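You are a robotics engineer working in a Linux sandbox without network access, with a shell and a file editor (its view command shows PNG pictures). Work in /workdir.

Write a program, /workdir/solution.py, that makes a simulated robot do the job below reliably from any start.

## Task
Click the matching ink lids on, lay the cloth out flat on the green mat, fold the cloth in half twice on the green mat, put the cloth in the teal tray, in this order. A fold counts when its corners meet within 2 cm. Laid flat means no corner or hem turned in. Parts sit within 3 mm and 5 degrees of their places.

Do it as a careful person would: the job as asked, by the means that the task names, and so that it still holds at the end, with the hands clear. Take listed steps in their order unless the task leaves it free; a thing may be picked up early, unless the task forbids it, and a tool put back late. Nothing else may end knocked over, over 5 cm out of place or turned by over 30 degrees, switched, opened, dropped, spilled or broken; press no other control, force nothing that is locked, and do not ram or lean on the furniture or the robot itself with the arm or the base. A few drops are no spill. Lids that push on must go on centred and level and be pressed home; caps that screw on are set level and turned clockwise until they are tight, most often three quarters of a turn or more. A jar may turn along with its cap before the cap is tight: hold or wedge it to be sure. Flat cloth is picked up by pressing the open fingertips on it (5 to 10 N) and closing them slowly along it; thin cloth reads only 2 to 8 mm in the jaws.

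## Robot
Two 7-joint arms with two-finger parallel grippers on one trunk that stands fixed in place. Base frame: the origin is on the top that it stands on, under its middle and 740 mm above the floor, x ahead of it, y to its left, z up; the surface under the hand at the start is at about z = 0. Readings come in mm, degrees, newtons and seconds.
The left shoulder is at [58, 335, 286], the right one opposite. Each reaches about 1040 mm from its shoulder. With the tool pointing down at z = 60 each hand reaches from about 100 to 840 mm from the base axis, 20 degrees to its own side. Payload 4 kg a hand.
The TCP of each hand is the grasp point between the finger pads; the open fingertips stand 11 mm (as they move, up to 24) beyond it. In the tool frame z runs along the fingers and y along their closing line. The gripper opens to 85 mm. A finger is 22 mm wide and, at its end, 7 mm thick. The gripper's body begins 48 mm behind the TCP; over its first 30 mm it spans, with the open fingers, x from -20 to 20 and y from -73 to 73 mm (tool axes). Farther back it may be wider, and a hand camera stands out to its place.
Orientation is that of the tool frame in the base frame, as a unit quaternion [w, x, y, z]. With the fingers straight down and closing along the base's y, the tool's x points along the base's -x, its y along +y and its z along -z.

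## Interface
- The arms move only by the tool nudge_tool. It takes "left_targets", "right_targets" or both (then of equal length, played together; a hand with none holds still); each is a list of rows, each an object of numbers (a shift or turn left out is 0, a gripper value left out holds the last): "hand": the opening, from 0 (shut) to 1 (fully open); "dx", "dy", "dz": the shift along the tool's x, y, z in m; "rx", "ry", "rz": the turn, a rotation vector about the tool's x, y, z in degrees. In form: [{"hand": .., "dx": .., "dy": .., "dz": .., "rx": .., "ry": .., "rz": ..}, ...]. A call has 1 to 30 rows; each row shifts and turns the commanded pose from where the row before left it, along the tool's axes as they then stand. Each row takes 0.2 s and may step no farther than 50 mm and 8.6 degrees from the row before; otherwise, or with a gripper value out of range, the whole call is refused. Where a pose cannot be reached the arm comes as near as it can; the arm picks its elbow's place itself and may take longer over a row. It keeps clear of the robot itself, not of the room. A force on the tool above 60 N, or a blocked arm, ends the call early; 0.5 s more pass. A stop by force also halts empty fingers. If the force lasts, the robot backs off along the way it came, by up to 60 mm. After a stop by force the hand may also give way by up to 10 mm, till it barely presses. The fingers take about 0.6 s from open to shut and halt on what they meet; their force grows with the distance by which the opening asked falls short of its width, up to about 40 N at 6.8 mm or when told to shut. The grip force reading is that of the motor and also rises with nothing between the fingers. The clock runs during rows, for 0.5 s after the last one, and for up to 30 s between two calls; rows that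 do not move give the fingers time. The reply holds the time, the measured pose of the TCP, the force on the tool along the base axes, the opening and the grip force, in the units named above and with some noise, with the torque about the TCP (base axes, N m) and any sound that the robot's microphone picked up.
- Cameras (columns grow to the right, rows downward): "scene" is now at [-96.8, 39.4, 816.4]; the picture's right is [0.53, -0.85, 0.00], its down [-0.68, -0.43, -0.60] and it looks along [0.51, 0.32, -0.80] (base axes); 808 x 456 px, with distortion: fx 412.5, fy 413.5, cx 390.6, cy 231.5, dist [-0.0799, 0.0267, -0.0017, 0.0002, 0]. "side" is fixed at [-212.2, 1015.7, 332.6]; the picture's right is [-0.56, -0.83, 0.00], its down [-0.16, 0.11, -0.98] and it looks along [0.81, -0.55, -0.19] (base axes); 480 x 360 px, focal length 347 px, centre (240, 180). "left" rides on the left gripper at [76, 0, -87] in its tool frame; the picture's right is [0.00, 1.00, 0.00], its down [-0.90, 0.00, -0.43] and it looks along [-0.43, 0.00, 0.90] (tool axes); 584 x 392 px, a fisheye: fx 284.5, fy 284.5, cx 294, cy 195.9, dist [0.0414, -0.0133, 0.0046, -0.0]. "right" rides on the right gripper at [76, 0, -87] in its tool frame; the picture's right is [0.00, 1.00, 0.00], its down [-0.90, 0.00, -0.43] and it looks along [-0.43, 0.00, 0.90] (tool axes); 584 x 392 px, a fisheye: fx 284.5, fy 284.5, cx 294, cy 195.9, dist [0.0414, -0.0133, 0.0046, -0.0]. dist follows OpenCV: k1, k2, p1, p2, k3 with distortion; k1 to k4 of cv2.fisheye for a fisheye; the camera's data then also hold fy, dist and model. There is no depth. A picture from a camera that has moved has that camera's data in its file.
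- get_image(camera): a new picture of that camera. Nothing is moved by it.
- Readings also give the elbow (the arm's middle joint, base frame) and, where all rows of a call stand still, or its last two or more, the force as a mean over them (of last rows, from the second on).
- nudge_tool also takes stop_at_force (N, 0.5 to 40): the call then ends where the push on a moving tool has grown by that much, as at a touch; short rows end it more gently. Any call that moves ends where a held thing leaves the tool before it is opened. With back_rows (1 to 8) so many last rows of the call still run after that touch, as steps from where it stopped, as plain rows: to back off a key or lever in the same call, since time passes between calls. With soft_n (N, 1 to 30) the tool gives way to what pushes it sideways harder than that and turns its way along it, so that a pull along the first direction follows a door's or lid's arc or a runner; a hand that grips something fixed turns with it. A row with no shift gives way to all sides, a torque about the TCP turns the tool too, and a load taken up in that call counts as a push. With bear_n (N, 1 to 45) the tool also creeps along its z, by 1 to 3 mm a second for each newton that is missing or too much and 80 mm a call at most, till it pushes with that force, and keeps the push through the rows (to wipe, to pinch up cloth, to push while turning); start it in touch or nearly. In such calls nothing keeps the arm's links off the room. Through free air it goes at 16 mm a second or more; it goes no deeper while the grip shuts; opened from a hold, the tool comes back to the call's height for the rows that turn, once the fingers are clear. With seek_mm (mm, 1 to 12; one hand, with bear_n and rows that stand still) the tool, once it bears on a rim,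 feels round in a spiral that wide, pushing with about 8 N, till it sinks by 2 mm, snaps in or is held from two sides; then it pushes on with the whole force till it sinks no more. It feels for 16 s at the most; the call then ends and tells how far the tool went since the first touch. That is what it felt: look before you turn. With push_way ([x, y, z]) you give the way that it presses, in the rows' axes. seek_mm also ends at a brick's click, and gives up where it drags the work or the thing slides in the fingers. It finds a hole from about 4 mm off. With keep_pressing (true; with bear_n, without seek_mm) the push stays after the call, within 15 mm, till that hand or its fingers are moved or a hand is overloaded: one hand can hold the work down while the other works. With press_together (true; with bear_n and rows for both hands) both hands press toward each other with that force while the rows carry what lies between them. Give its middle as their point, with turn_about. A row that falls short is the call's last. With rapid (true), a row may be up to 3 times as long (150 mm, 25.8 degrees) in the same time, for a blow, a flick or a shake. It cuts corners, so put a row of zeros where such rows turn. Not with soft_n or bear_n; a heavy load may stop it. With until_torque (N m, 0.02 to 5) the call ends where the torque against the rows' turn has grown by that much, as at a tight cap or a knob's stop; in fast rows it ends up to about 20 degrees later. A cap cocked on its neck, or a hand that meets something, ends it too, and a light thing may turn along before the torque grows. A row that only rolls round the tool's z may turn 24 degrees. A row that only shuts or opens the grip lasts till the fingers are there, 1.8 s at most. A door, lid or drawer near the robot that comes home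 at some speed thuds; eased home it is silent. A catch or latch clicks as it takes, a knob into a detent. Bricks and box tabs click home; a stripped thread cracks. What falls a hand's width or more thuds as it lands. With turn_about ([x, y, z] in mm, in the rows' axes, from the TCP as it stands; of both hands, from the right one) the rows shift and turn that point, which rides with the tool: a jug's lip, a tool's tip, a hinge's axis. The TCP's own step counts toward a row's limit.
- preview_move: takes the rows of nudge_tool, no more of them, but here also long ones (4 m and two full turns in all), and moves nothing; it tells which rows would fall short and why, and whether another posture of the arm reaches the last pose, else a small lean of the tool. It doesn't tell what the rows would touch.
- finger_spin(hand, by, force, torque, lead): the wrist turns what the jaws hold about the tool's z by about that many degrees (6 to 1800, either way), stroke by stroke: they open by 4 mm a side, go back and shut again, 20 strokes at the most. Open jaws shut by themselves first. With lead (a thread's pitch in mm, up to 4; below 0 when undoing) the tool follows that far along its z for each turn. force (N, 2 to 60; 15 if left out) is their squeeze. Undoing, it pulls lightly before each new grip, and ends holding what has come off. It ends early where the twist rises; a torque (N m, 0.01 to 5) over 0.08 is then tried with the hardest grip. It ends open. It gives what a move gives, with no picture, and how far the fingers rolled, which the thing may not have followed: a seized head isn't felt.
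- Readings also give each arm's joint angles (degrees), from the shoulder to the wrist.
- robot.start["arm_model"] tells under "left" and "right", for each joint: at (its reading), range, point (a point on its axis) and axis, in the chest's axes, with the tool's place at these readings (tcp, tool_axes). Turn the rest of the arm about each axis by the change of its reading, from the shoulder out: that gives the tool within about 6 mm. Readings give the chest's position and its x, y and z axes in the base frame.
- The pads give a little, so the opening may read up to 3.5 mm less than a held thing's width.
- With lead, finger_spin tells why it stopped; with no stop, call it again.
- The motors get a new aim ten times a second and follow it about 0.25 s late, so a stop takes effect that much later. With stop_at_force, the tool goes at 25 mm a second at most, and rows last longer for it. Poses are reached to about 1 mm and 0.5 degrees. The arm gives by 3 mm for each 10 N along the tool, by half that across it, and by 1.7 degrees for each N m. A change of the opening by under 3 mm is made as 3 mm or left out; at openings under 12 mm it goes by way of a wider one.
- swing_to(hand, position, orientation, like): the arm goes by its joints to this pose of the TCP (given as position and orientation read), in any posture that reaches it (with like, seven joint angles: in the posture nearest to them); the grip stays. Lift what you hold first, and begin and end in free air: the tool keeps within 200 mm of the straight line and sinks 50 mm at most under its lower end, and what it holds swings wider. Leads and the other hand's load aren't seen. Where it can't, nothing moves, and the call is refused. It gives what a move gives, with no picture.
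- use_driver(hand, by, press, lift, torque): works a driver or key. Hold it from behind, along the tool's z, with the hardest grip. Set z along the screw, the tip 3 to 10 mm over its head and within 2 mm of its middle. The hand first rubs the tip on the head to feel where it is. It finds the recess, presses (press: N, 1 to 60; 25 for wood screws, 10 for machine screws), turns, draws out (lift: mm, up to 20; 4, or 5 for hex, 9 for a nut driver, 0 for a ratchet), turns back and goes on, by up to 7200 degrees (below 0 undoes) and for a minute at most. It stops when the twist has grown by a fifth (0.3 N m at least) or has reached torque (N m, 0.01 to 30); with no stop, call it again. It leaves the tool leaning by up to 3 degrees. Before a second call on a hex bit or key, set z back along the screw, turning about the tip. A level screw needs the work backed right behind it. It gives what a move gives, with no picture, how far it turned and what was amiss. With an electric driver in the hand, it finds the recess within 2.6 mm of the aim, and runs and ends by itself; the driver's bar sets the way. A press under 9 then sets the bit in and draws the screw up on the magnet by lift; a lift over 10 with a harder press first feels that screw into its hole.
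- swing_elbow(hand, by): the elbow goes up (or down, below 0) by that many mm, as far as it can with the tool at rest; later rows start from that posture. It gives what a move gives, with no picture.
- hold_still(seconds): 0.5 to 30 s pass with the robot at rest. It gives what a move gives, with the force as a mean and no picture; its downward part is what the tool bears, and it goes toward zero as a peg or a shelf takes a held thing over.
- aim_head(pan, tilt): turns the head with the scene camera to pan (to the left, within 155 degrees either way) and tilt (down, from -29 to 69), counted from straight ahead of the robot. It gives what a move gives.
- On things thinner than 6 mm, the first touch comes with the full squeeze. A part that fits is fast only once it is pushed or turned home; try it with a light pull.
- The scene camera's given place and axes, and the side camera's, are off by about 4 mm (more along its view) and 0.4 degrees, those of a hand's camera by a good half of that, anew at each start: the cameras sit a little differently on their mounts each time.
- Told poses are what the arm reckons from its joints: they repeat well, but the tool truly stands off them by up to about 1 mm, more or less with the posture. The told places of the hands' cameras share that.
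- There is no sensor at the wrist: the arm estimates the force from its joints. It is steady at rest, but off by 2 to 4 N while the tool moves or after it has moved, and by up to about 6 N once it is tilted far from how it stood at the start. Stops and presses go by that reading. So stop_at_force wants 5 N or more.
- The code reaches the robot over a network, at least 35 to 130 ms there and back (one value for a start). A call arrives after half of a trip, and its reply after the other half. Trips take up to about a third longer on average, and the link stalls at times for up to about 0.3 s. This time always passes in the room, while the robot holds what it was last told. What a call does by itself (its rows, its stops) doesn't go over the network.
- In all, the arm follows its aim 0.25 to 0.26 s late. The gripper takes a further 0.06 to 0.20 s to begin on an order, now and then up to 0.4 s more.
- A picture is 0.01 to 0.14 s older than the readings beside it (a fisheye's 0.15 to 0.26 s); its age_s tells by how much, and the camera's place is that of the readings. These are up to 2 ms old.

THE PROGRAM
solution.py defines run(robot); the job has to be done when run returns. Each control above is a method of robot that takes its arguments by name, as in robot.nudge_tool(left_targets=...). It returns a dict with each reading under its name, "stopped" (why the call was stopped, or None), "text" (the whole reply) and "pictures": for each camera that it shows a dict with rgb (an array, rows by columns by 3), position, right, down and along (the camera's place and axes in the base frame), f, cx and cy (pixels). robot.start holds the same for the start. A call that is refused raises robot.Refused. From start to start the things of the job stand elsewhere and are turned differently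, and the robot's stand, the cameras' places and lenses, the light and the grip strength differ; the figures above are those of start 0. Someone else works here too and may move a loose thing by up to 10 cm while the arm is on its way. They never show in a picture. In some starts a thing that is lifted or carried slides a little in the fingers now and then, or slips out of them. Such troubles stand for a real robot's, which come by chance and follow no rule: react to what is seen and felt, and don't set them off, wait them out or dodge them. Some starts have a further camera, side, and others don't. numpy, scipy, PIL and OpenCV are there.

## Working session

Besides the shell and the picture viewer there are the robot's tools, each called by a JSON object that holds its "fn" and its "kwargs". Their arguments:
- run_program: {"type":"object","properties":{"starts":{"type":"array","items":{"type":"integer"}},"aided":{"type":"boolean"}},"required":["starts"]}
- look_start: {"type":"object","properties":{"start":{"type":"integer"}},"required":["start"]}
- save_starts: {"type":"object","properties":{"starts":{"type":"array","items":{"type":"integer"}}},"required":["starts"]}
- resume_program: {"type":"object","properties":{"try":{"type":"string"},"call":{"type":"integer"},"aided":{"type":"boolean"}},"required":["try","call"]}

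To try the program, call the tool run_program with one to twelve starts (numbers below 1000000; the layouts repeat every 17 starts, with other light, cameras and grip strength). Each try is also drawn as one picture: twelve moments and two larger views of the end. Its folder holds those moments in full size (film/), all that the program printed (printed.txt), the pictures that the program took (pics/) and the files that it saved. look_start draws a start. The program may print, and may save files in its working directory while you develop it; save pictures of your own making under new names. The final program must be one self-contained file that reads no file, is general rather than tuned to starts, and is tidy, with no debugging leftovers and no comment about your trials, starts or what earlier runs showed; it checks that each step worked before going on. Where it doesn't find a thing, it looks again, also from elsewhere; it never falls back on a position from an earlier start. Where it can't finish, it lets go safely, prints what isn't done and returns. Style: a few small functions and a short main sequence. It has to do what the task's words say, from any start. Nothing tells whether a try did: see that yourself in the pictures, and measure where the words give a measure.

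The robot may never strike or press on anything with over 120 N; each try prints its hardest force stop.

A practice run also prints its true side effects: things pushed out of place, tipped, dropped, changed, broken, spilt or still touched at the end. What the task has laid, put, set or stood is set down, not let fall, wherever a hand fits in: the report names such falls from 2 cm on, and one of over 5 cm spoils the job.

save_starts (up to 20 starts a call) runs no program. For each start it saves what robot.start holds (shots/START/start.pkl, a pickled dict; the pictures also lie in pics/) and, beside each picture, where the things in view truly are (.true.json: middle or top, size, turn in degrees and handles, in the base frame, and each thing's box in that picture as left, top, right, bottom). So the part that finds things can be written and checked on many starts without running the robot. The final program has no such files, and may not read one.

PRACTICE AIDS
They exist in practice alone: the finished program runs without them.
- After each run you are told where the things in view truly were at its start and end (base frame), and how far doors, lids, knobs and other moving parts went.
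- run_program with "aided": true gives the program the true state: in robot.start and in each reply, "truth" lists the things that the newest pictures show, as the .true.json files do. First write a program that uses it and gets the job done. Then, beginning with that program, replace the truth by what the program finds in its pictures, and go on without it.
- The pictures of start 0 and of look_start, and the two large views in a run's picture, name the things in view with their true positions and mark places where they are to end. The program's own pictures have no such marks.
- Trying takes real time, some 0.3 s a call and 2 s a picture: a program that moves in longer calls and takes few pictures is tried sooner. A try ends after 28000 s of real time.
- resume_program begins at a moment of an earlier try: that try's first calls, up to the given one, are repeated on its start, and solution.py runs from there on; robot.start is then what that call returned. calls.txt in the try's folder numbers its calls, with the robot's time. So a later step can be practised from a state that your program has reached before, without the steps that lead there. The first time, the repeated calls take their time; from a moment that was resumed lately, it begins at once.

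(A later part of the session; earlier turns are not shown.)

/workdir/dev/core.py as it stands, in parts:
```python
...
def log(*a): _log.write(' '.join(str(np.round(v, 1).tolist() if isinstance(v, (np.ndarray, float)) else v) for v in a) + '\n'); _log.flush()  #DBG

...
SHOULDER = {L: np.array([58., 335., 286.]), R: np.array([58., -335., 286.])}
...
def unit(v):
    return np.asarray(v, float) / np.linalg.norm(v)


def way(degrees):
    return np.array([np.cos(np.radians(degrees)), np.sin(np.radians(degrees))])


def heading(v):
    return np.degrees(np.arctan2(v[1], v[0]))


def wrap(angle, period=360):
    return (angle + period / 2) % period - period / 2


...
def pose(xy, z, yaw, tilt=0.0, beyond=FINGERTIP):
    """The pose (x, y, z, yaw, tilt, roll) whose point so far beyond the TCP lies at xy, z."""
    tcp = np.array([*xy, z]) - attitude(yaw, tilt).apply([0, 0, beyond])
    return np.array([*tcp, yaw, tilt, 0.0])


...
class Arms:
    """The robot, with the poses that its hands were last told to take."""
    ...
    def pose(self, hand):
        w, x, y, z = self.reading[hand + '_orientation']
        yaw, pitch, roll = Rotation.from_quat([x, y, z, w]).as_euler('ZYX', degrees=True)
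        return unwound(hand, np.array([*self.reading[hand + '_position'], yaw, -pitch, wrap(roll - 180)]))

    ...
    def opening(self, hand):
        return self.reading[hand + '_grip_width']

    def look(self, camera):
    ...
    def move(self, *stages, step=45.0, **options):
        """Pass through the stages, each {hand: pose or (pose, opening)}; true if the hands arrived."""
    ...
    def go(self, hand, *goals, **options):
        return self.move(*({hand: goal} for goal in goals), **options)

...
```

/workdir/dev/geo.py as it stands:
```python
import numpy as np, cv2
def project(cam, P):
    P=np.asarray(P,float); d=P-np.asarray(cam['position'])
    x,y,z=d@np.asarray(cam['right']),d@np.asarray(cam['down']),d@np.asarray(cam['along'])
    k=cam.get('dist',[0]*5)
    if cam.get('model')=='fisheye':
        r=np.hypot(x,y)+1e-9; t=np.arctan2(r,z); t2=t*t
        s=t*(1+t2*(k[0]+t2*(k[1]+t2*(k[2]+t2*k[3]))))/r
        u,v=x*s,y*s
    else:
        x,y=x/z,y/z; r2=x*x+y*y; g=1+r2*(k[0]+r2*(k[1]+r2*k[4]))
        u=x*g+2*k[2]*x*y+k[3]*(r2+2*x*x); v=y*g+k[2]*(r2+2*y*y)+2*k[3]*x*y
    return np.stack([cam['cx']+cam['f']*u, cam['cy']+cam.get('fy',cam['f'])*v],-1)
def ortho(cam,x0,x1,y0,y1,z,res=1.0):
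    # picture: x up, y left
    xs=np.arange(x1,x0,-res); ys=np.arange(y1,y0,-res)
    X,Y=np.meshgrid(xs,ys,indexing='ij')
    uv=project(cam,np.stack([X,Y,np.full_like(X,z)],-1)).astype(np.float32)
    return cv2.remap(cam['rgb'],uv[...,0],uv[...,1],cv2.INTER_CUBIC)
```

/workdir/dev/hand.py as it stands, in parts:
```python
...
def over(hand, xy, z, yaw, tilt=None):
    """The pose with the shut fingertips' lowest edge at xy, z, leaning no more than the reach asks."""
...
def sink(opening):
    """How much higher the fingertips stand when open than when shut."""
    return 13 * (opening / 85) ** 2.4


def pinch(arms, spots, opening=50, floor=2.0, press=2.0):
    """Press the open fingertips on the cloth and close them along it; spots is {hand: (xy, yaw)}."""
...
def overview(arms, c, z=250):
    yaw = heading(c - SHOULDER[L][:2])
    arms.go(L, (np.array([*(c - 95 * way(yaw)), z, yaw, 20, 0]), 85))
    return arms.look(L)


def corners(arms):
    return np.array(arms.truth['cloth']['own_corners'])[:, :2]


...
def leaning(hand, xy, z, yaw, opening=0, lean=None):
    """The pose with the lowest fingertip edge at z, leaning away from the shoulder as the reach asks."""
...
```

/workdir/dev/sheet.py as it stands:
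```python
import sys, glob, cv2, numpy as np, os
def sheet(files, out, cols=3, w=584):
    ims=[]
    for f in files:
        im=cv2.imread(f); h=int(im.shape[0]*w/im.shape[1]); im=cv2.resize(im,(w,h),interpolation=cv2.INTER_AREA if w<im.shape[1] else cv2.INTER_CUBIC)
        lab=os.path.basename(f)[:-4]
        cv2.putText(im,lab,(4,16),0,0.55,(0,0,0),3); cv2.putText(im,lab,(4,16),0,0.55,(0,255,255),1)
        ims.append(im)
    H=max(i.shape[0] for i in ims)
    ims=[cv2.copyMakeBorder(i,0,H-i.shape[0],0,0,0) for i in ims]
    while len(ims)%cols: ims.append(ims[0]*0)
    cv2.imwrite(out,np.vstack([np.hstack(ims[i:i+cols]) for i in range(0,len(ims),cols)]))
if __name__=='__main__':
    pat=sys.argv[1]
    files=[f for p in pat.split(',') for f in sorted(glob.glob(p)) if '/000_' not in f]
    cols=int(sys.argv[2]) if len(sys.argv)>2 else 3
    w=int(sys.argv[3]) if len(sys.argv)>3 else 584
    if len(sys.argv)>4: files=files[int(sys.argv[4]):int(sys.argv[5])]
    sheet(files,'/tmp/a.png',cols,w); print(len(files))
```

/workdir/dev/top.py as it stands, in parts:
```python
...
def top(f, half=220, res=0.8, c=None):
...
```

View /tmp/a.png

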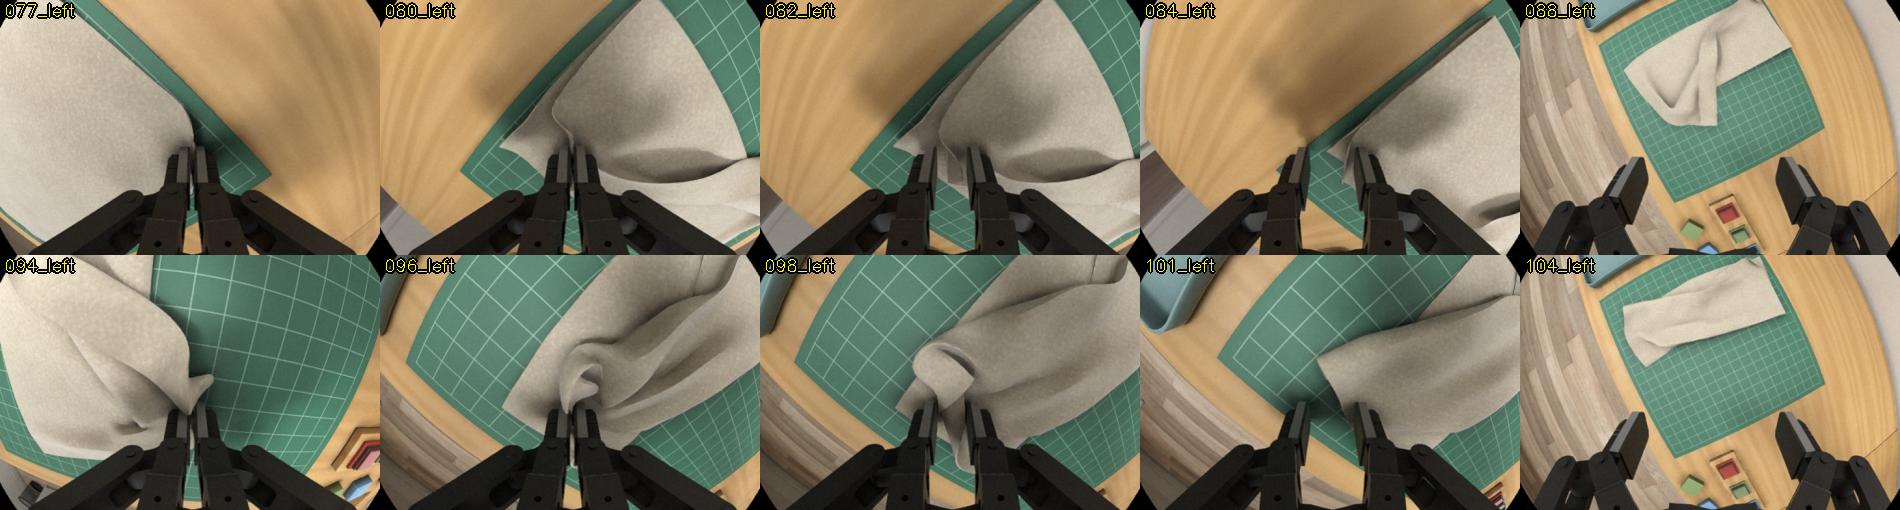

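```bash
cd /workdir; cat > /tmp/crump.py <<'EOF'
import sys,glob,pickle,json,numpy as np,cv2
sys.path.insert(0,'/workdir/dev')
from top import top
ims=[]
for s in [0,1,2,4,5,8,11,13]:
    f=sorted(glob.glob(f'runs/012_start{s}/look*_right.pkl'))[-1]
    cam,_,rd=pickle.load(open(f,'rb'))
    T={}
    for g in glob.glob(f'shots/{s}/pics/*.true.json'):
        for t in json.load(open(g))['things']: T[t['name']]=t
    import os; os.makedirs(f'/tmp/s{s}',exist_ok=True)
    pickle.dump((cam,T,rd),open(f'/tmp/s{s}/look000_r.pkl','wb'))
    ims.append(top(f'/tmp/s{s}/look000_r.pkl',half=180,res=0.85))
cv2.imwrite('/tmp/a.png',np.vstack([np.hstack(ims[i:i+4]) for i in (0,4)]))
EOF
python3 /tmp/crump.py; cp /tmp/a.png /tmp/b.png; ls runs/006_start1 runs/007_start3; python3 dev/top.py 'runs/006_start*/look*left.pkl' 6 1.5
```

```text
runs/006_start1:
calls.txt
film
film.png
look003_left.pkl
look008_side.pkl
look010_side.pkl
look015_left.pkl
look016_scene.pkl
pics
printed.txt
solution.py

runs/007_start3:
calls.txt
film
film.png
log.txt
look008_left.pkl
look009_right.pkl
look014_side.pkl
look016_side.pkl
look018_side.pkl
look023_left.pkl
pics
printed.txt
solution.py
```

View /tmp/b.png

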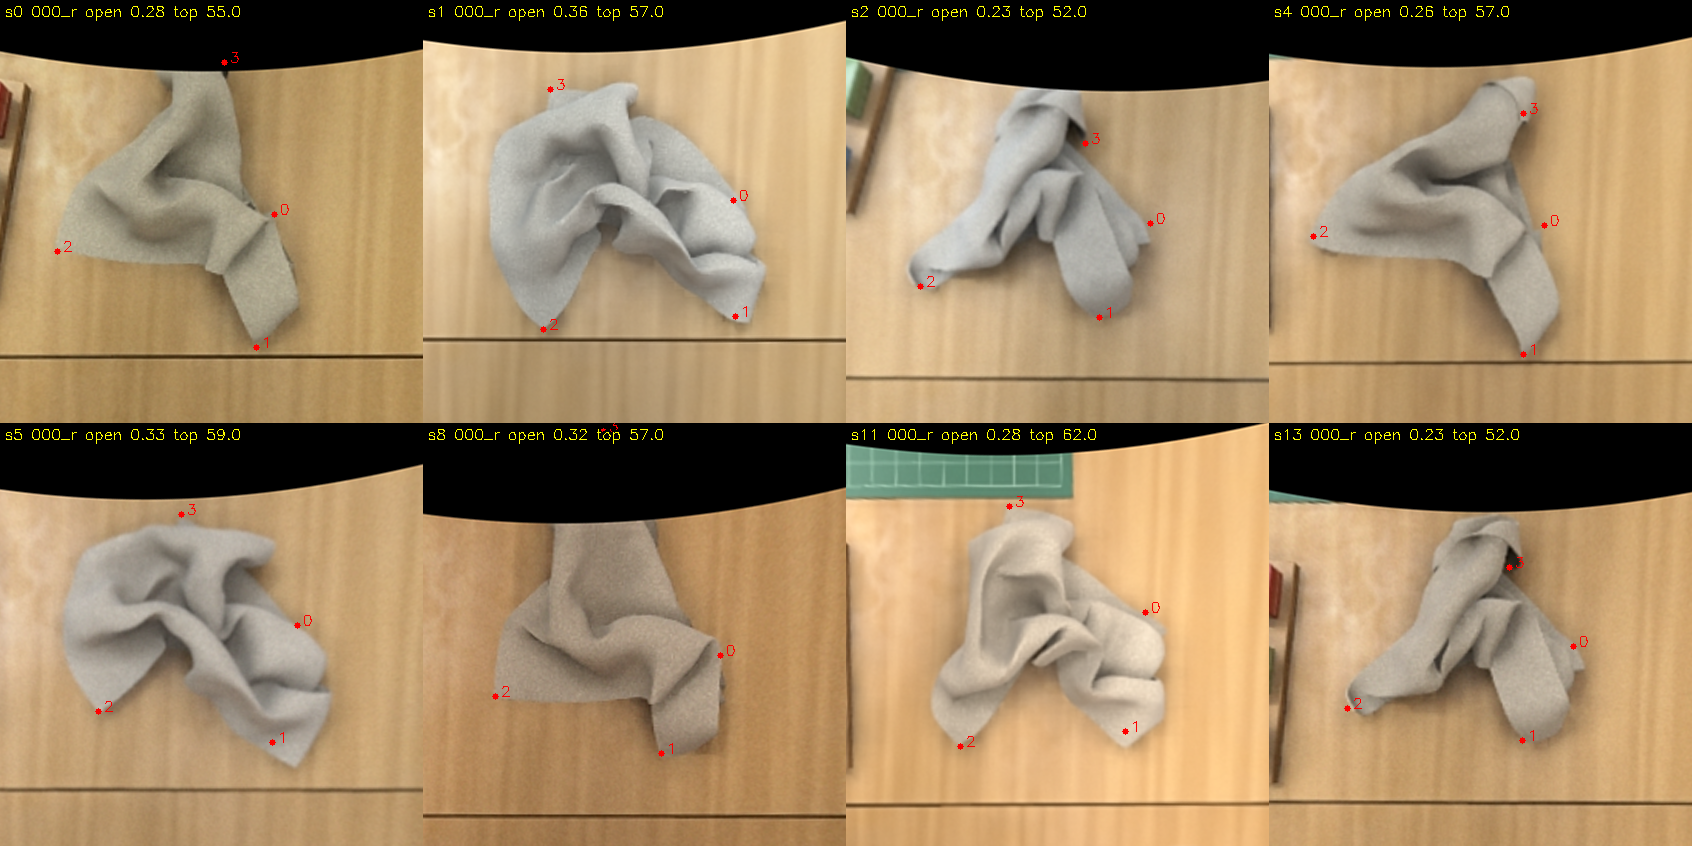

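View /tmp/a.png

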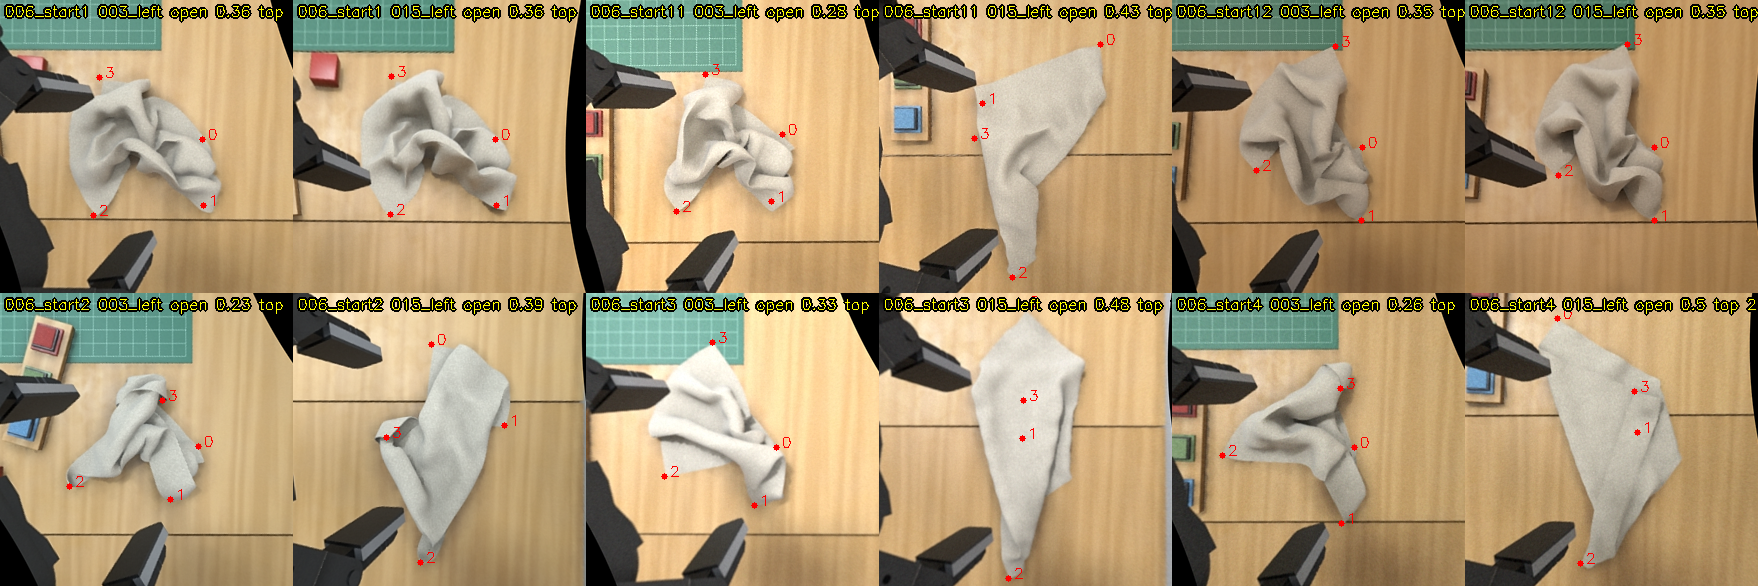

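```bash
cd /workdir; cat >> dev/hand.py <<'EOF'


def fold_hem(arms, P, yaw, n, length, short=60, sweep=38, top=8, brush=10, height=None):
    """The hands hold a hem at P; fold it over along n to the point so far away."""
    span = length - short
    height = height or 0.4 * span
    at = lambda d, z, w=0: {h: (over(h, P[h] + d * n, z - sink(w), yaw) if abs(wrap(yaw - heading(P[h] - SHOULDER[h][:2]))) < 50 else leaning(h, P[h] + d * n, z, yaw, w), w) for h in P}
    arms.move(*(at(span * (1 - np.cos(t)) / 2, top + height * np.sin(t)) for t in np.linspace(0, np.pi, 17)[1:]))
    arms.move(at(span + 10, brush, 20))
    arms.move(at(span + 15 + sweep, brush, 30), step=10)
    arms.move(at(span + 15 + sweep, 70, 30))
EOF
cat > dev/e6.py <<'EOF'

M = np.array([641., 535.])
A = lambda a, bb: M + a * way(45) + bb * way(135)

def run(robot):
    b = Arms(robot)
    b.look(L)
    k = corners(b)
    e = unit(k[0] - k[1]); n = np.array([-e[1], e[0]]); yaw = heading(e)
    inset, off = 17, 10
    P = {L: k[0] - inset * e + off * n, R: k[1] + inset * e + off * n}
    b.move({h: over(h, P[h], 100, yaw) for h in P})
    log('GRIP', pinch(b, {h: (P[h], yaw) for h in P}))
    P = {h: P[h] - 60 * n for h in P}
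    b.move({h: over(h, P[h], 12, yaw) for h in P}, step=20)
    b.look(R)
    k = corners(b)
    fold_hem(b, P, yaw, n, ((k[2] + k[3]) / 2 - P[L]) @ n)
    b.go(R, pose((450, 100), 200, 50))
    overview(b, M)
    k = corners(b)
    hem0, hem1 = (k[1] + k[2]) / 2, (k[0] + k[3]) / 2
    e = unit(hem1 - hem0); n = np.array([-e[1], e[0]])
    P = {L: hem0 - 74 * n + 12 * e}
    yaw = heading(e) - 90
    b.go(L, over(L, P[L], 100, yaw))
    log('GRIP', pinch(b, {L: (P[L], yaw)}))
    b.look(L)
    k = corners(b)
    fold_hem(b, P, yaw, e, ((k[0] + k[3]) / 2 - P[L]) @ e, top=12, brush=13)
    overview(b, M)
EOF
cat dev/core.py dev/hand.py dev/e6.py > solution.py
```

```text
(no output)
```

{"fn": "resume_program", "kwargs": {"try": "015_start122", "call": 50, "aided": true}}

```text
start 122: the program ran to its end; ended at 165 s after 25 calls; force stops 0; side effects: none; picture: runs/018_start122/film.png
truly, at the start (base frame, mm): ink pad block middle [356.0, 371.0, 13.0], turned -134.0 degrees; red ink pad lid middle [211.0, 338.0, 8.0], turned -61.0 degrees; green ink pad lid middle [330.0, 474.0, 8.0], turned -105.0 degrees; blue ink pad lid middle [279.0, 420.0, 8.0], turned 149.0 degrees; cloth middle [541.0, 203.0, 19.0], its own corners [[579.0, 148.0, 1.0], [493.0, 109.0, 1.0], [429.0, 236.0, 1.0], [623.0, 327.0, 4.0]], 33% lying open; green mat top [641.0, 535.0, 2.0], turned -135.0 degrees; cloth tray top [822.0, 819.0, 4.0], turned -135.0 degrees
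truly, at the end (base frame, mm): ink pad block middle [356.0, 371.0, 13.0], turned -134.0 degrees; red ink pad lid middle [211.0, 338.0, 8.0], turned -61.0 degrees; green ink pad lid middle [330.0, 474.0, 8.0], turned -105.0 degrees; blue ink pad lid middle [279.0, 420.0, 8.0], turned 149.0 degrees; cloth middle [660.0, 551.0, 10.0], its own corners [[669.0, 645.0, 16.0], [673.0, 546.0, 5.0], [642.0, 644.0, 14.0], [641.0, 657.0, 3.0]], 26% lying open; green mat top [641.0, 535.0, 2.0], turned -135.0 degrees; cloth tray top [822.0, 819.0, 4.0], turned -135.0 degrees
```

```bash
cd /workdir; grep -E 'picture|GRIP|resync' runs/018_start122/log.txt | cut -c1-160; python3 dev/top.py 'runs/018_start122/look*left.pkl' 4 1.0
```

```text
[1] picture left [[842.0, 509.0, 12.0], [652.0, 324.0, 5.0], [423.0, 532.0, 3.0], [615.0, 726.0, 3.0]] 1.0 16.0
GRIP [1.9, 1.9]
[7] picture right [[875.0, 470.0, 31.0], [687.0, 290.0, 16.0], [471.0, 454.0, 3.0], [647.0, 667.0, 3.0]] 1.0 31.0
[14] picture left [[691.0, 660.0, 14.0], [498.0, 476.0, 21.0], [471.0, 454.0, 4.0], [647.0, 667.0, 3.0]] 0.5 21.0
GRIP [2.7]
[19] picture left [[672.0, 646.0, 15.0], [490.0, 462.0, 25.0], [474.0, 439.0, 3.0], [642.0, 658.0, 3.0]] 0.5 31.0
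[25] picture left [[669.0, 645.0, 16.0], [673.0, 546.0, 5.0], [642.0, 644.0, 14.0], [641.0, 657.0, 3.0]] 0.3 37.0
```

View /tmp/a.png

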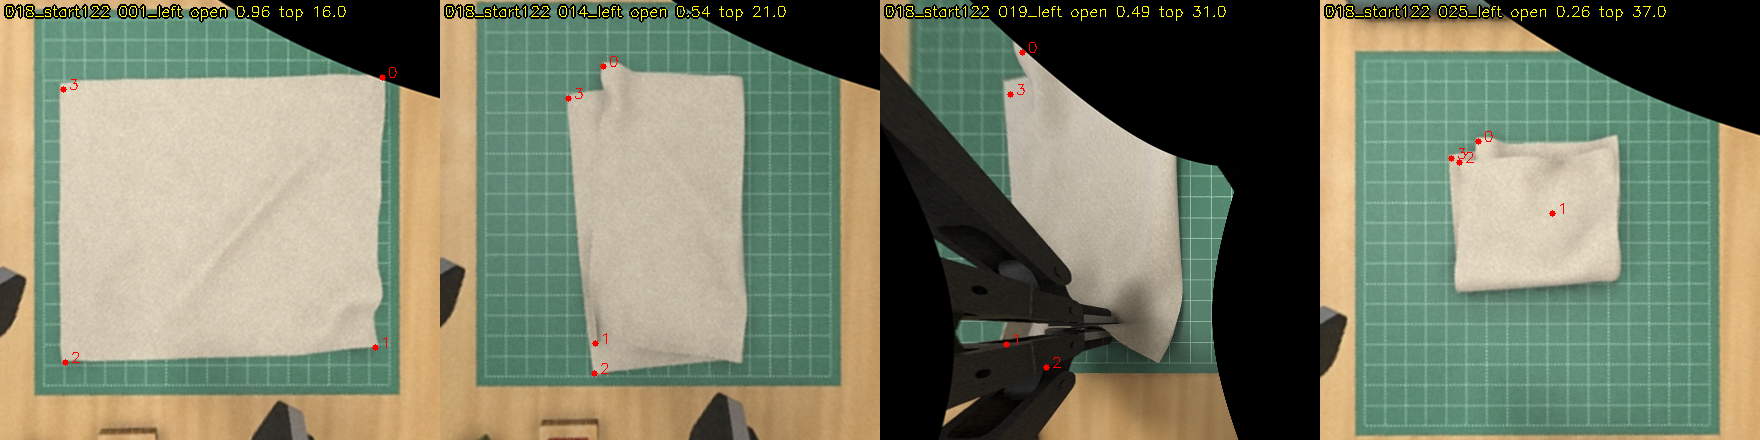

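```bash
cd /workdir; cat >> dev/hand.py <<'EOF'


def carry(hand, xy, z, yaw, opening=0):
    if abs(wrap(yaw - heading(xy - SHOULDER[hand][:2]))) < 50:
        return over(hand, xy, z - sink(opening), yaw), opening
    return leaning(hand, xy, z, yaw, opening), opening


def hang_and_lay(arms, P, yaw, n, drop, end, top=8, side=False):
    """The hands hold the cloth at P; lift it clear and lay it along n, ending so far on."""
    at = lambda d, z, w=0: {h: carry(h, P[h] + d * n, z, yaw, w) for h in P}
    begin = end - drop - 25
    arms.move(at(0, 60), at(begin, drop + 30), step=30)
    if side: arms.look('side')
    arms.move(at(begin + 10, drop), at(end - 40, 30), at(end, top), step=20)
    arms.move(at(end, top, 40))
    arms.move(at(end + 10, 70, 40))
EOF
cat > dev/e6.py <<'EOF'

M = np.array([641., 535.])
A = lambda a, bb: M + a * way(45) + bb * way(135)

def run(robot):
    b = Arms(robot)
    b.look(L)
    k = corners(b)
    far, near = (k[0] + k[3]) / 2, (k[1] + k[2]) / 2
    e = unit(far - near); n = np.array([-e[1], e[0]]); yaw = heading(e)
    P = {L: far - 20 * e, R: near + 20 * e}
    b.move({h: over(h, P[h], 100, yaw) for h in P})
    log('GRIP', pinch(b, {h: (P[h], yaw) for h in P}))
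    hang_and_lay(b, P, yaw, -n, 135, 120, side=True)
    b.go(R, pose((450, 100), 200, 50))
    overview(b, M)
    k = corners(b)
    hem0, hem1 = (k[1] + k[2]) / 2, (k[0] + k[3]) / 2
    e = unit(hem1 - hem0); n = np.array([-e[1], e[0]])
    P = {L: (hem0 + hem1) / 2 - 70 * n}
    yaw = heading(e) - 90
    b.go(L, over(L, P[L], 100, yaw))
    log('GRIP', pinch(b, {L: (P[L], yaw)}, 60, floor=3))
    b.look(L)
    hang_and_lay(b, P, yaw, -e, 115, 100, top=10, side=True)
    overview(b, M)
EOF
cat dev/core.py dev/hand.py dev/e6.py > solution.py
```

```text
(no output)
```

{"fn": "resume_program", "kwargs": {"try": "015_start122", "call": 50, "aided": true}}

```text
start 122: the program ran to its end; ended at 152 s after 25 calls; force stops 0; side effects: none; picture: runs/019_start122/film.png
truly, at the start (base frame, mm): ink pad block middle [356.0, 371.0, 13.0], turned -134.0 degrees; red ink pad lid middle [211.0, 338.0, 8.0], turned -61.0 degrees; green ink pad lid middle [330.0, 474.0, 8.0], turned -105.0 degrees; blue ink pad lid middle [279.0, 420.0, 8.0], turned 149.0 degrees; cloth middle [541.0, 203.0, 19.0], its own corners [[579.0, 148.0, 1.0], [493.0, 109.0, 1.0], [429.0, 236.0, 1.0], [623.0, 327.0, 4.0]], 33% lying open; green mat top [641.0, 535.0, 2.0], turned -135.0 degrees; cloth tray top [822.0, 819.0, 4.0], turned -135.0 degrees
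truly, at the end (base frame, mm): ink pad block middle [356.0, 371.0, 13.0], turned -134.0 degrees; red ink pad lid middle [211.0, 338.0, 8.0], turned -61.0 degrees; green ink pad lid middle [330.0, 474.0, 8.0], turned -105.0 degrees; blue ink pad lid middle [279.0, 420.0, 8.0], turned 149.0 degrees; cloth middle [650.0, 469.0, 14.0], its own corners [[741.0, 596.0, 3.0], [566.0, 406.0, 5.0], [638.0, 547.0, 4.0], [655.0, 547.0, 5.0]], 29% lying open; green mat top [641.0, 535.0, 2.0], turned -135.0 degrees; cloth tray top [822.0, 819.0, 4.0], turned -135.0 degrees
```

```bash
cd /workdir; grep -E 'picture|GRIP|resync' runs/019_start122/log.txt | cut -c1-160; python3 dev/sheet.py 'runs/019_start122/pics/*.png' 3 560 2 20
```

```text
[1] picture left [[842.0, 509.0, 12.0], [652.0, 324.0, 5.0], [423.0, 532.0, 3.0], [615.0, 726.0, 3.0]] 1.0 16.0
GRIP [2.3, 2.3]
[7] picture side [[712.0, 636.0, 25.0], [513.0, 455.0, 31.0], [507.0, 448.0, 29.0], [705.0, 635.0, 27.0]] 0.1 184.0
[13] picture left [[721.0, 632.0, 3.0], [530.0, 431.0, 4.0], [518.0, 443.0, 3.0], [717.0, 634.0, 3.0]] 0.5 19.0
GRIP [1.9]
[18] picture left [[721.0, 632.0, 3.0], [531.0, 431.0, 4.0], [535.0, 450.0, 3.0], [715.0, 619.0, 5.0]] 0.5 33.0
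[20] picture side [[721.0, 631.0, 3.0], [568.0, 410.0, 3.0], [653.0, 564.0, 18.0], [656.0, 560.0, 23.0]] 0.3 161.0
[25] picture left [[741.0, 596.0, 3.0], [566.0, 406.0, 5.0], [638.0, 547.0, 4.0], [655.0, 547.0, 5.0]] 0.3 46.0
5
```

View /tmp/a.png

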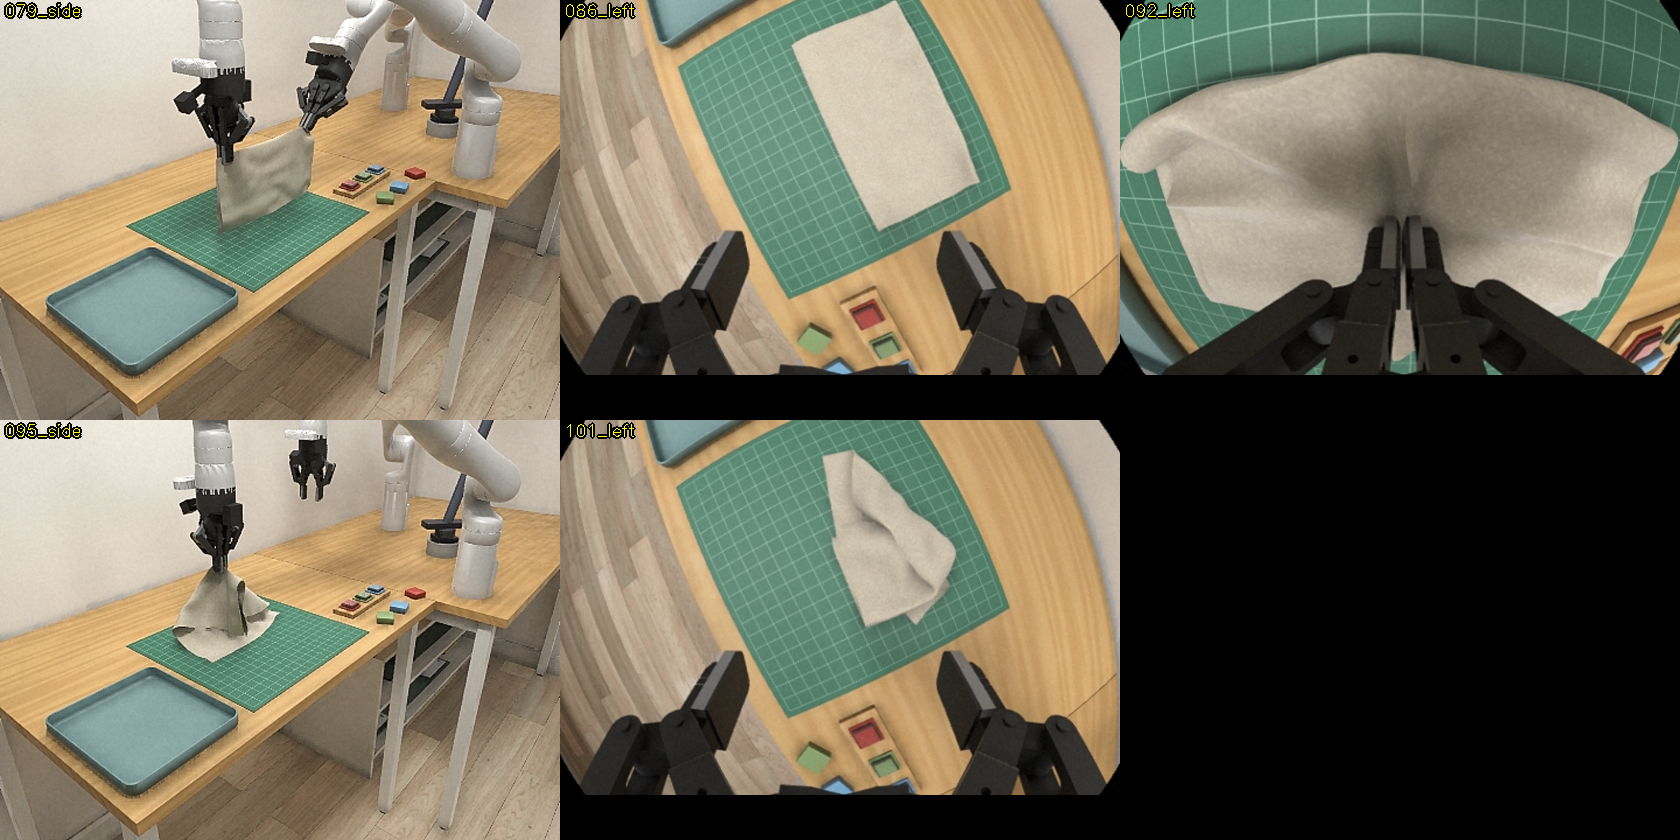

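```bash
cd /workdir; cat >> dev/hand.py <<'EOF'


def edge_pinch(arms, spots, opening=50, floor=2.0, press=2.0):
    """spots is {hand: (xy of the inner finger's face, heading towards the hem, yaw)}; that finger stands still."""
    tilts = {h: over(h, xy + opening / 2 * way(out), floor - 8, yaw)[4] for h, (xy, out, yaw) in spots.items()}
    at = lambda z, w: {h: (over(h, xy + w / 2 * way(out), z, yaw, tilts[h]), w) for h, (xy, out, yaw) in spots.items()}
    arms.move(at(floor + 50, opening))
    arms.move(at(floor + 12, opening), at(floor - press - sink(opening), opening), step=25)
    arms.move(*(at(floor - press - sink(w), w) for w in [*np.arange(opening - 5, 13, -5), 0, 0]))
    return [arms.opening(hand) for hand in spots]
EOF
cat > dev/e6.py <<'EOF'

M = np.array([641., 535.]); T = np.array([822., 819.])
A = lambda a, bb: M + a * way(45) + bb * way(135)

def run(robot):
    b = Arms(robot)
    b.look(L)
    k = corners(b)
    hem0, hem1 = (k[1] + k[2]) / 2, (k[0] + k[3]) / 2
    e = unit(hem1 - hem0); n = np.array([-e[1], e[0]])
    P = {L: hem0 - 60 * n + 42 * e}
    yaw = heading(e) - 90
    b.go(L, over(L, P[L], 100, yaw))
    log('GRIP', edge_pinch(b, {L: (P[L], heading(-e), yaw)}))
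    b.look(L)
    k = corners(b)
    fold_hem(b, P, yaw, e, ((k[0] + k[3]) / 2 - P[L]) @ e, short=55, top=12, brush=11)
    overview(b, M)
    k = corners(b)
    hem = k.mean(0)
    crease = hem - 135 * e - 70 * n
    P = {L: crease + 42 * e}
    b.go(L, over(L, P[L], 100, yaw))
    log('GRIP', edge_pinch(b, {L: (P[L], heading(-e), yaw)}, 55))
    b.look(L)
    b.go(L, carry(L, P[L], 60, yaw), carry(L, P[L] + 60 * e, 180, yaw), step=30)
    b.look('side')
    u = way(45)
    b.go(L, carry(L, T + 75 * u, 170, -45), step=30)
    b.look('side')
    b.go(L, carry(L, T + 70 * u, 110, -45), carry(L, T - 20 * u, 40, -45), carry(L, T - 45 * u, 16, -45), step=20)
    b.look('side')
    b.go(L, carry(L, T - 45 * u, 16, -45, 35))
    b.go(L, carry(L, T - 45 * u, 100, -45, 35))
    b.go(L, pose((760, 660), 260, 40, 35)); b.look(L)
EOF
cat dev/core.py dev/hand.py dev/e6.py > solution.py; sed -n 63p runs/019_start122/calls.txt
```

```text
63 133.6 s get_image
```

{"fn": "resume_program", "kwargs": {"try": "019_start122", "call": 63, "aided": true}}

```text
start 122: the program ran to its end; ended at 177 s after 27 calls; force stops 0; side effects: none; picture: runs/020_start122/film.png
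truly, at the start (base frame, mm): ink pad block middle [356.0, 371.0, 13.0], turned -134.0 degrees; red ink pad lid middle [211.0, 338.0, 8.0], turned -61.0 degrees; green ink pad lid middle [330.0, 474.0, 8.0], turned -105.0 degrees; blue ink pad lid middle [279.0, 420.0, 8.0], turned 149.0 degrees; cloth middle [541.0, 203.0, 19.0], its own corners [[579.0, 148.0, 1.0], [493.0, 109.0, 1.0], [429.0, 236.0, 1.0], [623.0, 327.0, 4.0]], 33% lying open; green mat top [641.0, 535.0, 2.0], turned -135.0 degrees; cloth tray top [822.0, 819.0, 4.0], turned -135.0 degrees
truly, at the end (base frame, mm): ink pad block middle [356.0, 371.0, 13.0], turned -134.0 degrees; red ink pad lid middle [211.0, 338.0, 8.0], turned -61.0 degrees; green ink pad lid middle [330.0, 474.0, 8.0], turned -105.0 degrees; blue ink pad lid middle [279.0, 420.0, 8.0], turned 149.0 degrees; cloth middle [822.0, 812.0, 18.0], its own corners [[860.0, 809.0, 5.0], [834.0, 889.0, 18.0], [853.0, 908.0, 9.0], [853.0, 899.0, 5.0]], 23% lying open; green mat top [641.0, 535.0, 2.0], turned -135.0 degrees; cloth tray top [822.0, 819.0, 4.0], turned -135.0 degrees; teal tray middle [822.0, 819.0, 13.0], turned -135.0 degrees
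```

```bash
cd /workdir; grep -E 'picture|GRIP|resync' runs/020_start122/log.txt | cut -c1-160; python3 dev/sheet.py 'runs/020_start122/pics/*.png' 4 470 2 20
```

```text
[1] picture left [[721.0, 632.0, 3.0], [530.0, 431.0, 4.0], [518.0, 443.0, 3.0], [717.0, 634.0, 3.0]] 0.5 19.0
GRIP [4.2]
[6] picture left [[721.0, 632.0, 3.0], [554.0, 431.0, 16.0], [535.0, 443.0, 22.0], [717.0, 633.0, 3.0]] 0.5 28.0
[12] picture left [[721.0, 632.0, 3.0], [718.0, 606.0, 38.0], [728.0, 645.0, 8.0], [717.0, 634.0, 4.0]] 0.3 57.0
GRIP [6.8]
[17] picture left [[723.0, 636.0, 3.0], [721.0, 613.0, 37.0], [730.0, 650.0, 7.0], [719.0, 637.0, 4.0]] 0.2 52.0
[19] picture side [[707.0, 578.0, 48.0], [736.0, 622.0, 82.0], [720.0, 621.0, 52.0], [704.0, 581.0, 51.0]] 0.1 205.0
[21] picture side [[860.0, 884.0, 37.0], [879.0, 932.0, 73.0], [872.0, 919.0, 40.0], [861.0, 891.0, 41.0]] 0.1 192.0
[23] picture side [[866.0, 817.0, 5.0], [837.0, 894.0, 21.0], [855.0, 913.0, 11.0], [856.0, 900.0, 5.0]] 0.2 45.0
[27] picture left [[860.0, 809.0, 5.0], [834.0, 889.0, 18.0], [853.0, 908.0, 9.0], [853.0, 899.0, 5.0]] 0.2 43.0
7
```

View /tmp/a.png

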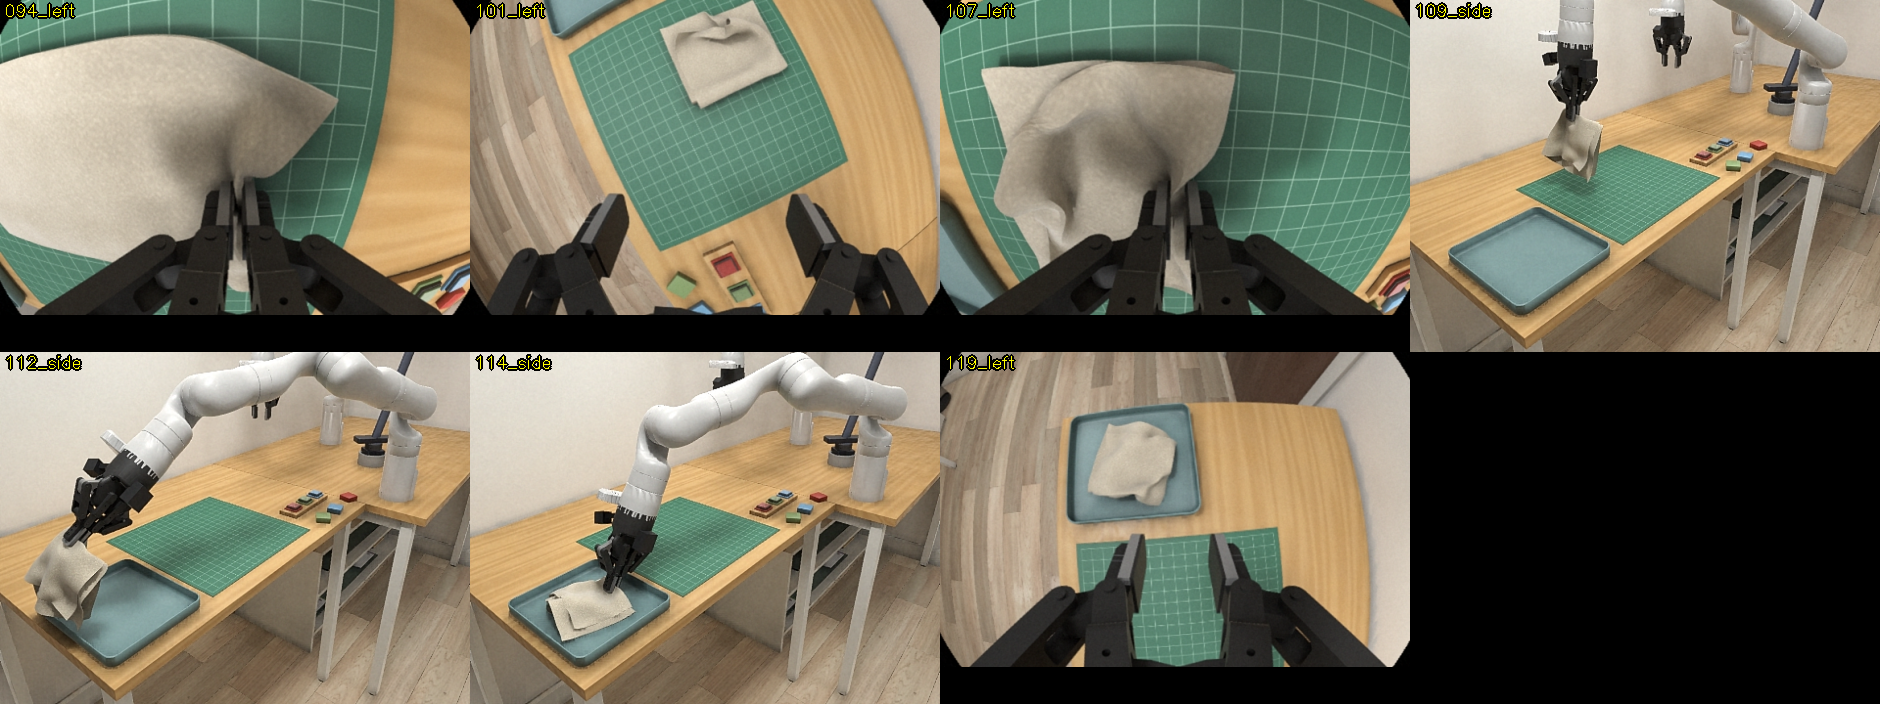

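```bash
cd /workdir; cat > dev/e7.py <<'EOF'

M = np.array([641., 535.]); T = np.array([822., 819.])
A = lambda a, bb: M + a * way(45) + bb * way(135)

def run(robot):
    b = Arms(robot)
    b.look(L)
    k = corners(b)
    hem0, hem1 = (k[1] + k[2]) / 2, (k[0] + k[3]) / 2
    e = unit(hem1 - hem0); n = np.array([-e[1], e[0]])
    P = {L: hem0 - INSET * n + BITE * e}
    yaw = heading(e) - 90
    b.move({L: over(L, P[L], 100, yaw), R: (pose(A(-230, -300), 130, 85, 55), 85)})
    log('GRIP', edge_pinch(b, {L: (P[L], heading(-e), yaw)}, BITE + 10))
    at = lambda d, z, w=0: carry(L, P[L] + d * e, z, yaw, w)
    if MODE == 'flip':
        span = (hem1 - P[L]) @ e - BITE - 12
        b.go(L, *(at(span * (1 - np.cos(t)) / 2, 12 + 90 * np.sin(t)) for t in np.linspace(0, np.pi, 17)[1:]))
        b.look(R)
        b.go(L, at(span + 10, 11, 20))
        b.look(R)
        b.go(L, at(span + 15 + 45, 11, 30), step=10)
        b.look(R)
        b.go(L, at(span + 15 + 45, 70, 30))
    else:
        b.go(L, at(0, 60), at(60, 200), at(-10, 275), step=30)
        b.look(R)
        b.go(L, at(-40, 255), at(20, 235), at(130, 150), step=20)
        b.look(R)
        k = corners(b)
        end = ((k[0] + k[3]) / 2 - P[L]) @ e + BITE - 5
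        side = ((k[0] + k[3]) / 2 - hem0) @ n
        P[L] = P[L] + side * n
        b.go(L, at(end + 70, 90), at(end + 25, 50), at(end, 13), step=20)
        b.look(R)
        b.go(L, at(end - 12, 13, 24))
        b.go(L, at(end - 12, 70, 24))
    overview(b, M)
    b.look(R)
EOF
mk() { (cat dev/core.py dev/hand.py; echo "$1"; cat dev/e7.py) > solution.py; }; mk "MODE='flip'; BITE=30; INSET=45"
```

```text
(no output)
```

{"fn": "resume_program", "kwargs": {"try": "019_start122", "call": 63, "aided": true}}

```text
start 122: the program ran to its end; ended at 152 s after 15 calls; force stops 0; side effects: none; picture: runs/021_start122/film.png
truly, at the start (base frame, mm): ink pad block middle [356.0, 371.0, 13.0], turned -134.0 degrees; red ink pad lid middle [211.0, 338.0, 8.0], turned -61.0 degrees; green ink pad lid middle [330.0, 474.0, 8.0], turned -105.0 degrees; blue ink pad lid middle [279.0, 420.0, 8.0], turned 149.0 degrees; cloth middle [541.0, 203.0, 19.0], its own corners [[579.0, 148.0, 1.0], [493.0, 109.0, 1.0], [429.0, 236.0, 1.0], [623.0, 327.0, 4.0]], 33% lying open; green mat top [641.0, 535.0, 2.0], turned -135.0 degrees; cloth tray top [822.0, 819.0, 4.0], turned -135.0 degrees
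truly, at the end (base frame, mm): ink pad block middle [356.0, 371.0, 13.0], turned -134.0 degrees; red ink pad lid middle [211.0, 338.0, 8.0], turned -61.0 degrees; green ink pad lid middle [330.0, 474.0, 8.0], turned -105.0 degrees; blue ink pad lid middle [279.0, 420.0, 8.0], turned 149.0 degrees; cloth middle [702.0, 526.0, 10.0], its own corners [[721.0, 631.0, 3.0], [563.0, 519.0, 3.0], [676.0, 565.0, 32.0], [711.0, 630.0, 3.0]], 33% lying open; green mat top [641.0, 535.0, 2.0], turned -135.0 degrees; cloth tray top [822.0, 819.0, 4.0], turned -135.0 degrees
```

```bash
cd /workdir; mk() { (cat dev/core.py dev/hand.py; echo "$1"; cat dev/e7.py) > solution.py; }; mk "MODE='rev'; BITE=36; INSET=65"
```

```text
(no output)
```

{"fn": "resume_program", "kwargs": {"try": "019_start122", "call": 63, "aided": true}}

```text
start 122: the program ran to its end; ended at 156 s after 16 calls; force stops 0; side effects: none; picture: runs/022_start122/film.png
truly, at the start (base frame, mm): ink pad block middle [356.0, 371.0, 13.0], turned -134.0 degrees; red ink pad lid middle [211.0, 338.0, 8.0], turned -61.0 degrees; green ink pad lid middle [330.0, 474.0, 8.0], turned -105.0 degrees; blue ink pad lid middle [279.0, 420.0, 8.0], turned 149.0 degrees; cloth middle [541.0, 203.0, 19.0], its own corners [[579.0, 148.0, 1.0], [493.0, 109.0, 1.0], [429.0, 236.0, 1.0], [623.0, 327.0, 4.0]], 33% lying open; green mat top [641.0, 535.0, 2.0], turned -135.0 degrees; cloth tray top [822.0, 819.0, 4.0], turned -135.0 degrees
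truly, at the end (base frame, mm): ink pad block middle [356.0, 371.0, 13.0], turned -134.0 degrees; red ink pad lid middle [211.0, 338.0, 8.0], turned -61.0 degrees; green ink pad lid middle [330.0, 474.0, 8.0], turned -105.0 degrees; blue ink pad lid middle [279.0, 420.0, 8.0], turned 149.0 degrees; cloth middle [631.0, 468.0, 13.0], its own corners [[517.0, 463.0, 7.0], [555.0, 460.0, 5.0], [541.0, 468.0, 5.0], [557.0, 475.0, 3.0]], 27% lying open; green mat top [641.0, 535.0, 2.0], turned -135.0 degrees; cloth tray top [822.0, 819.0, 4.0], turned -135.0 degrees
```

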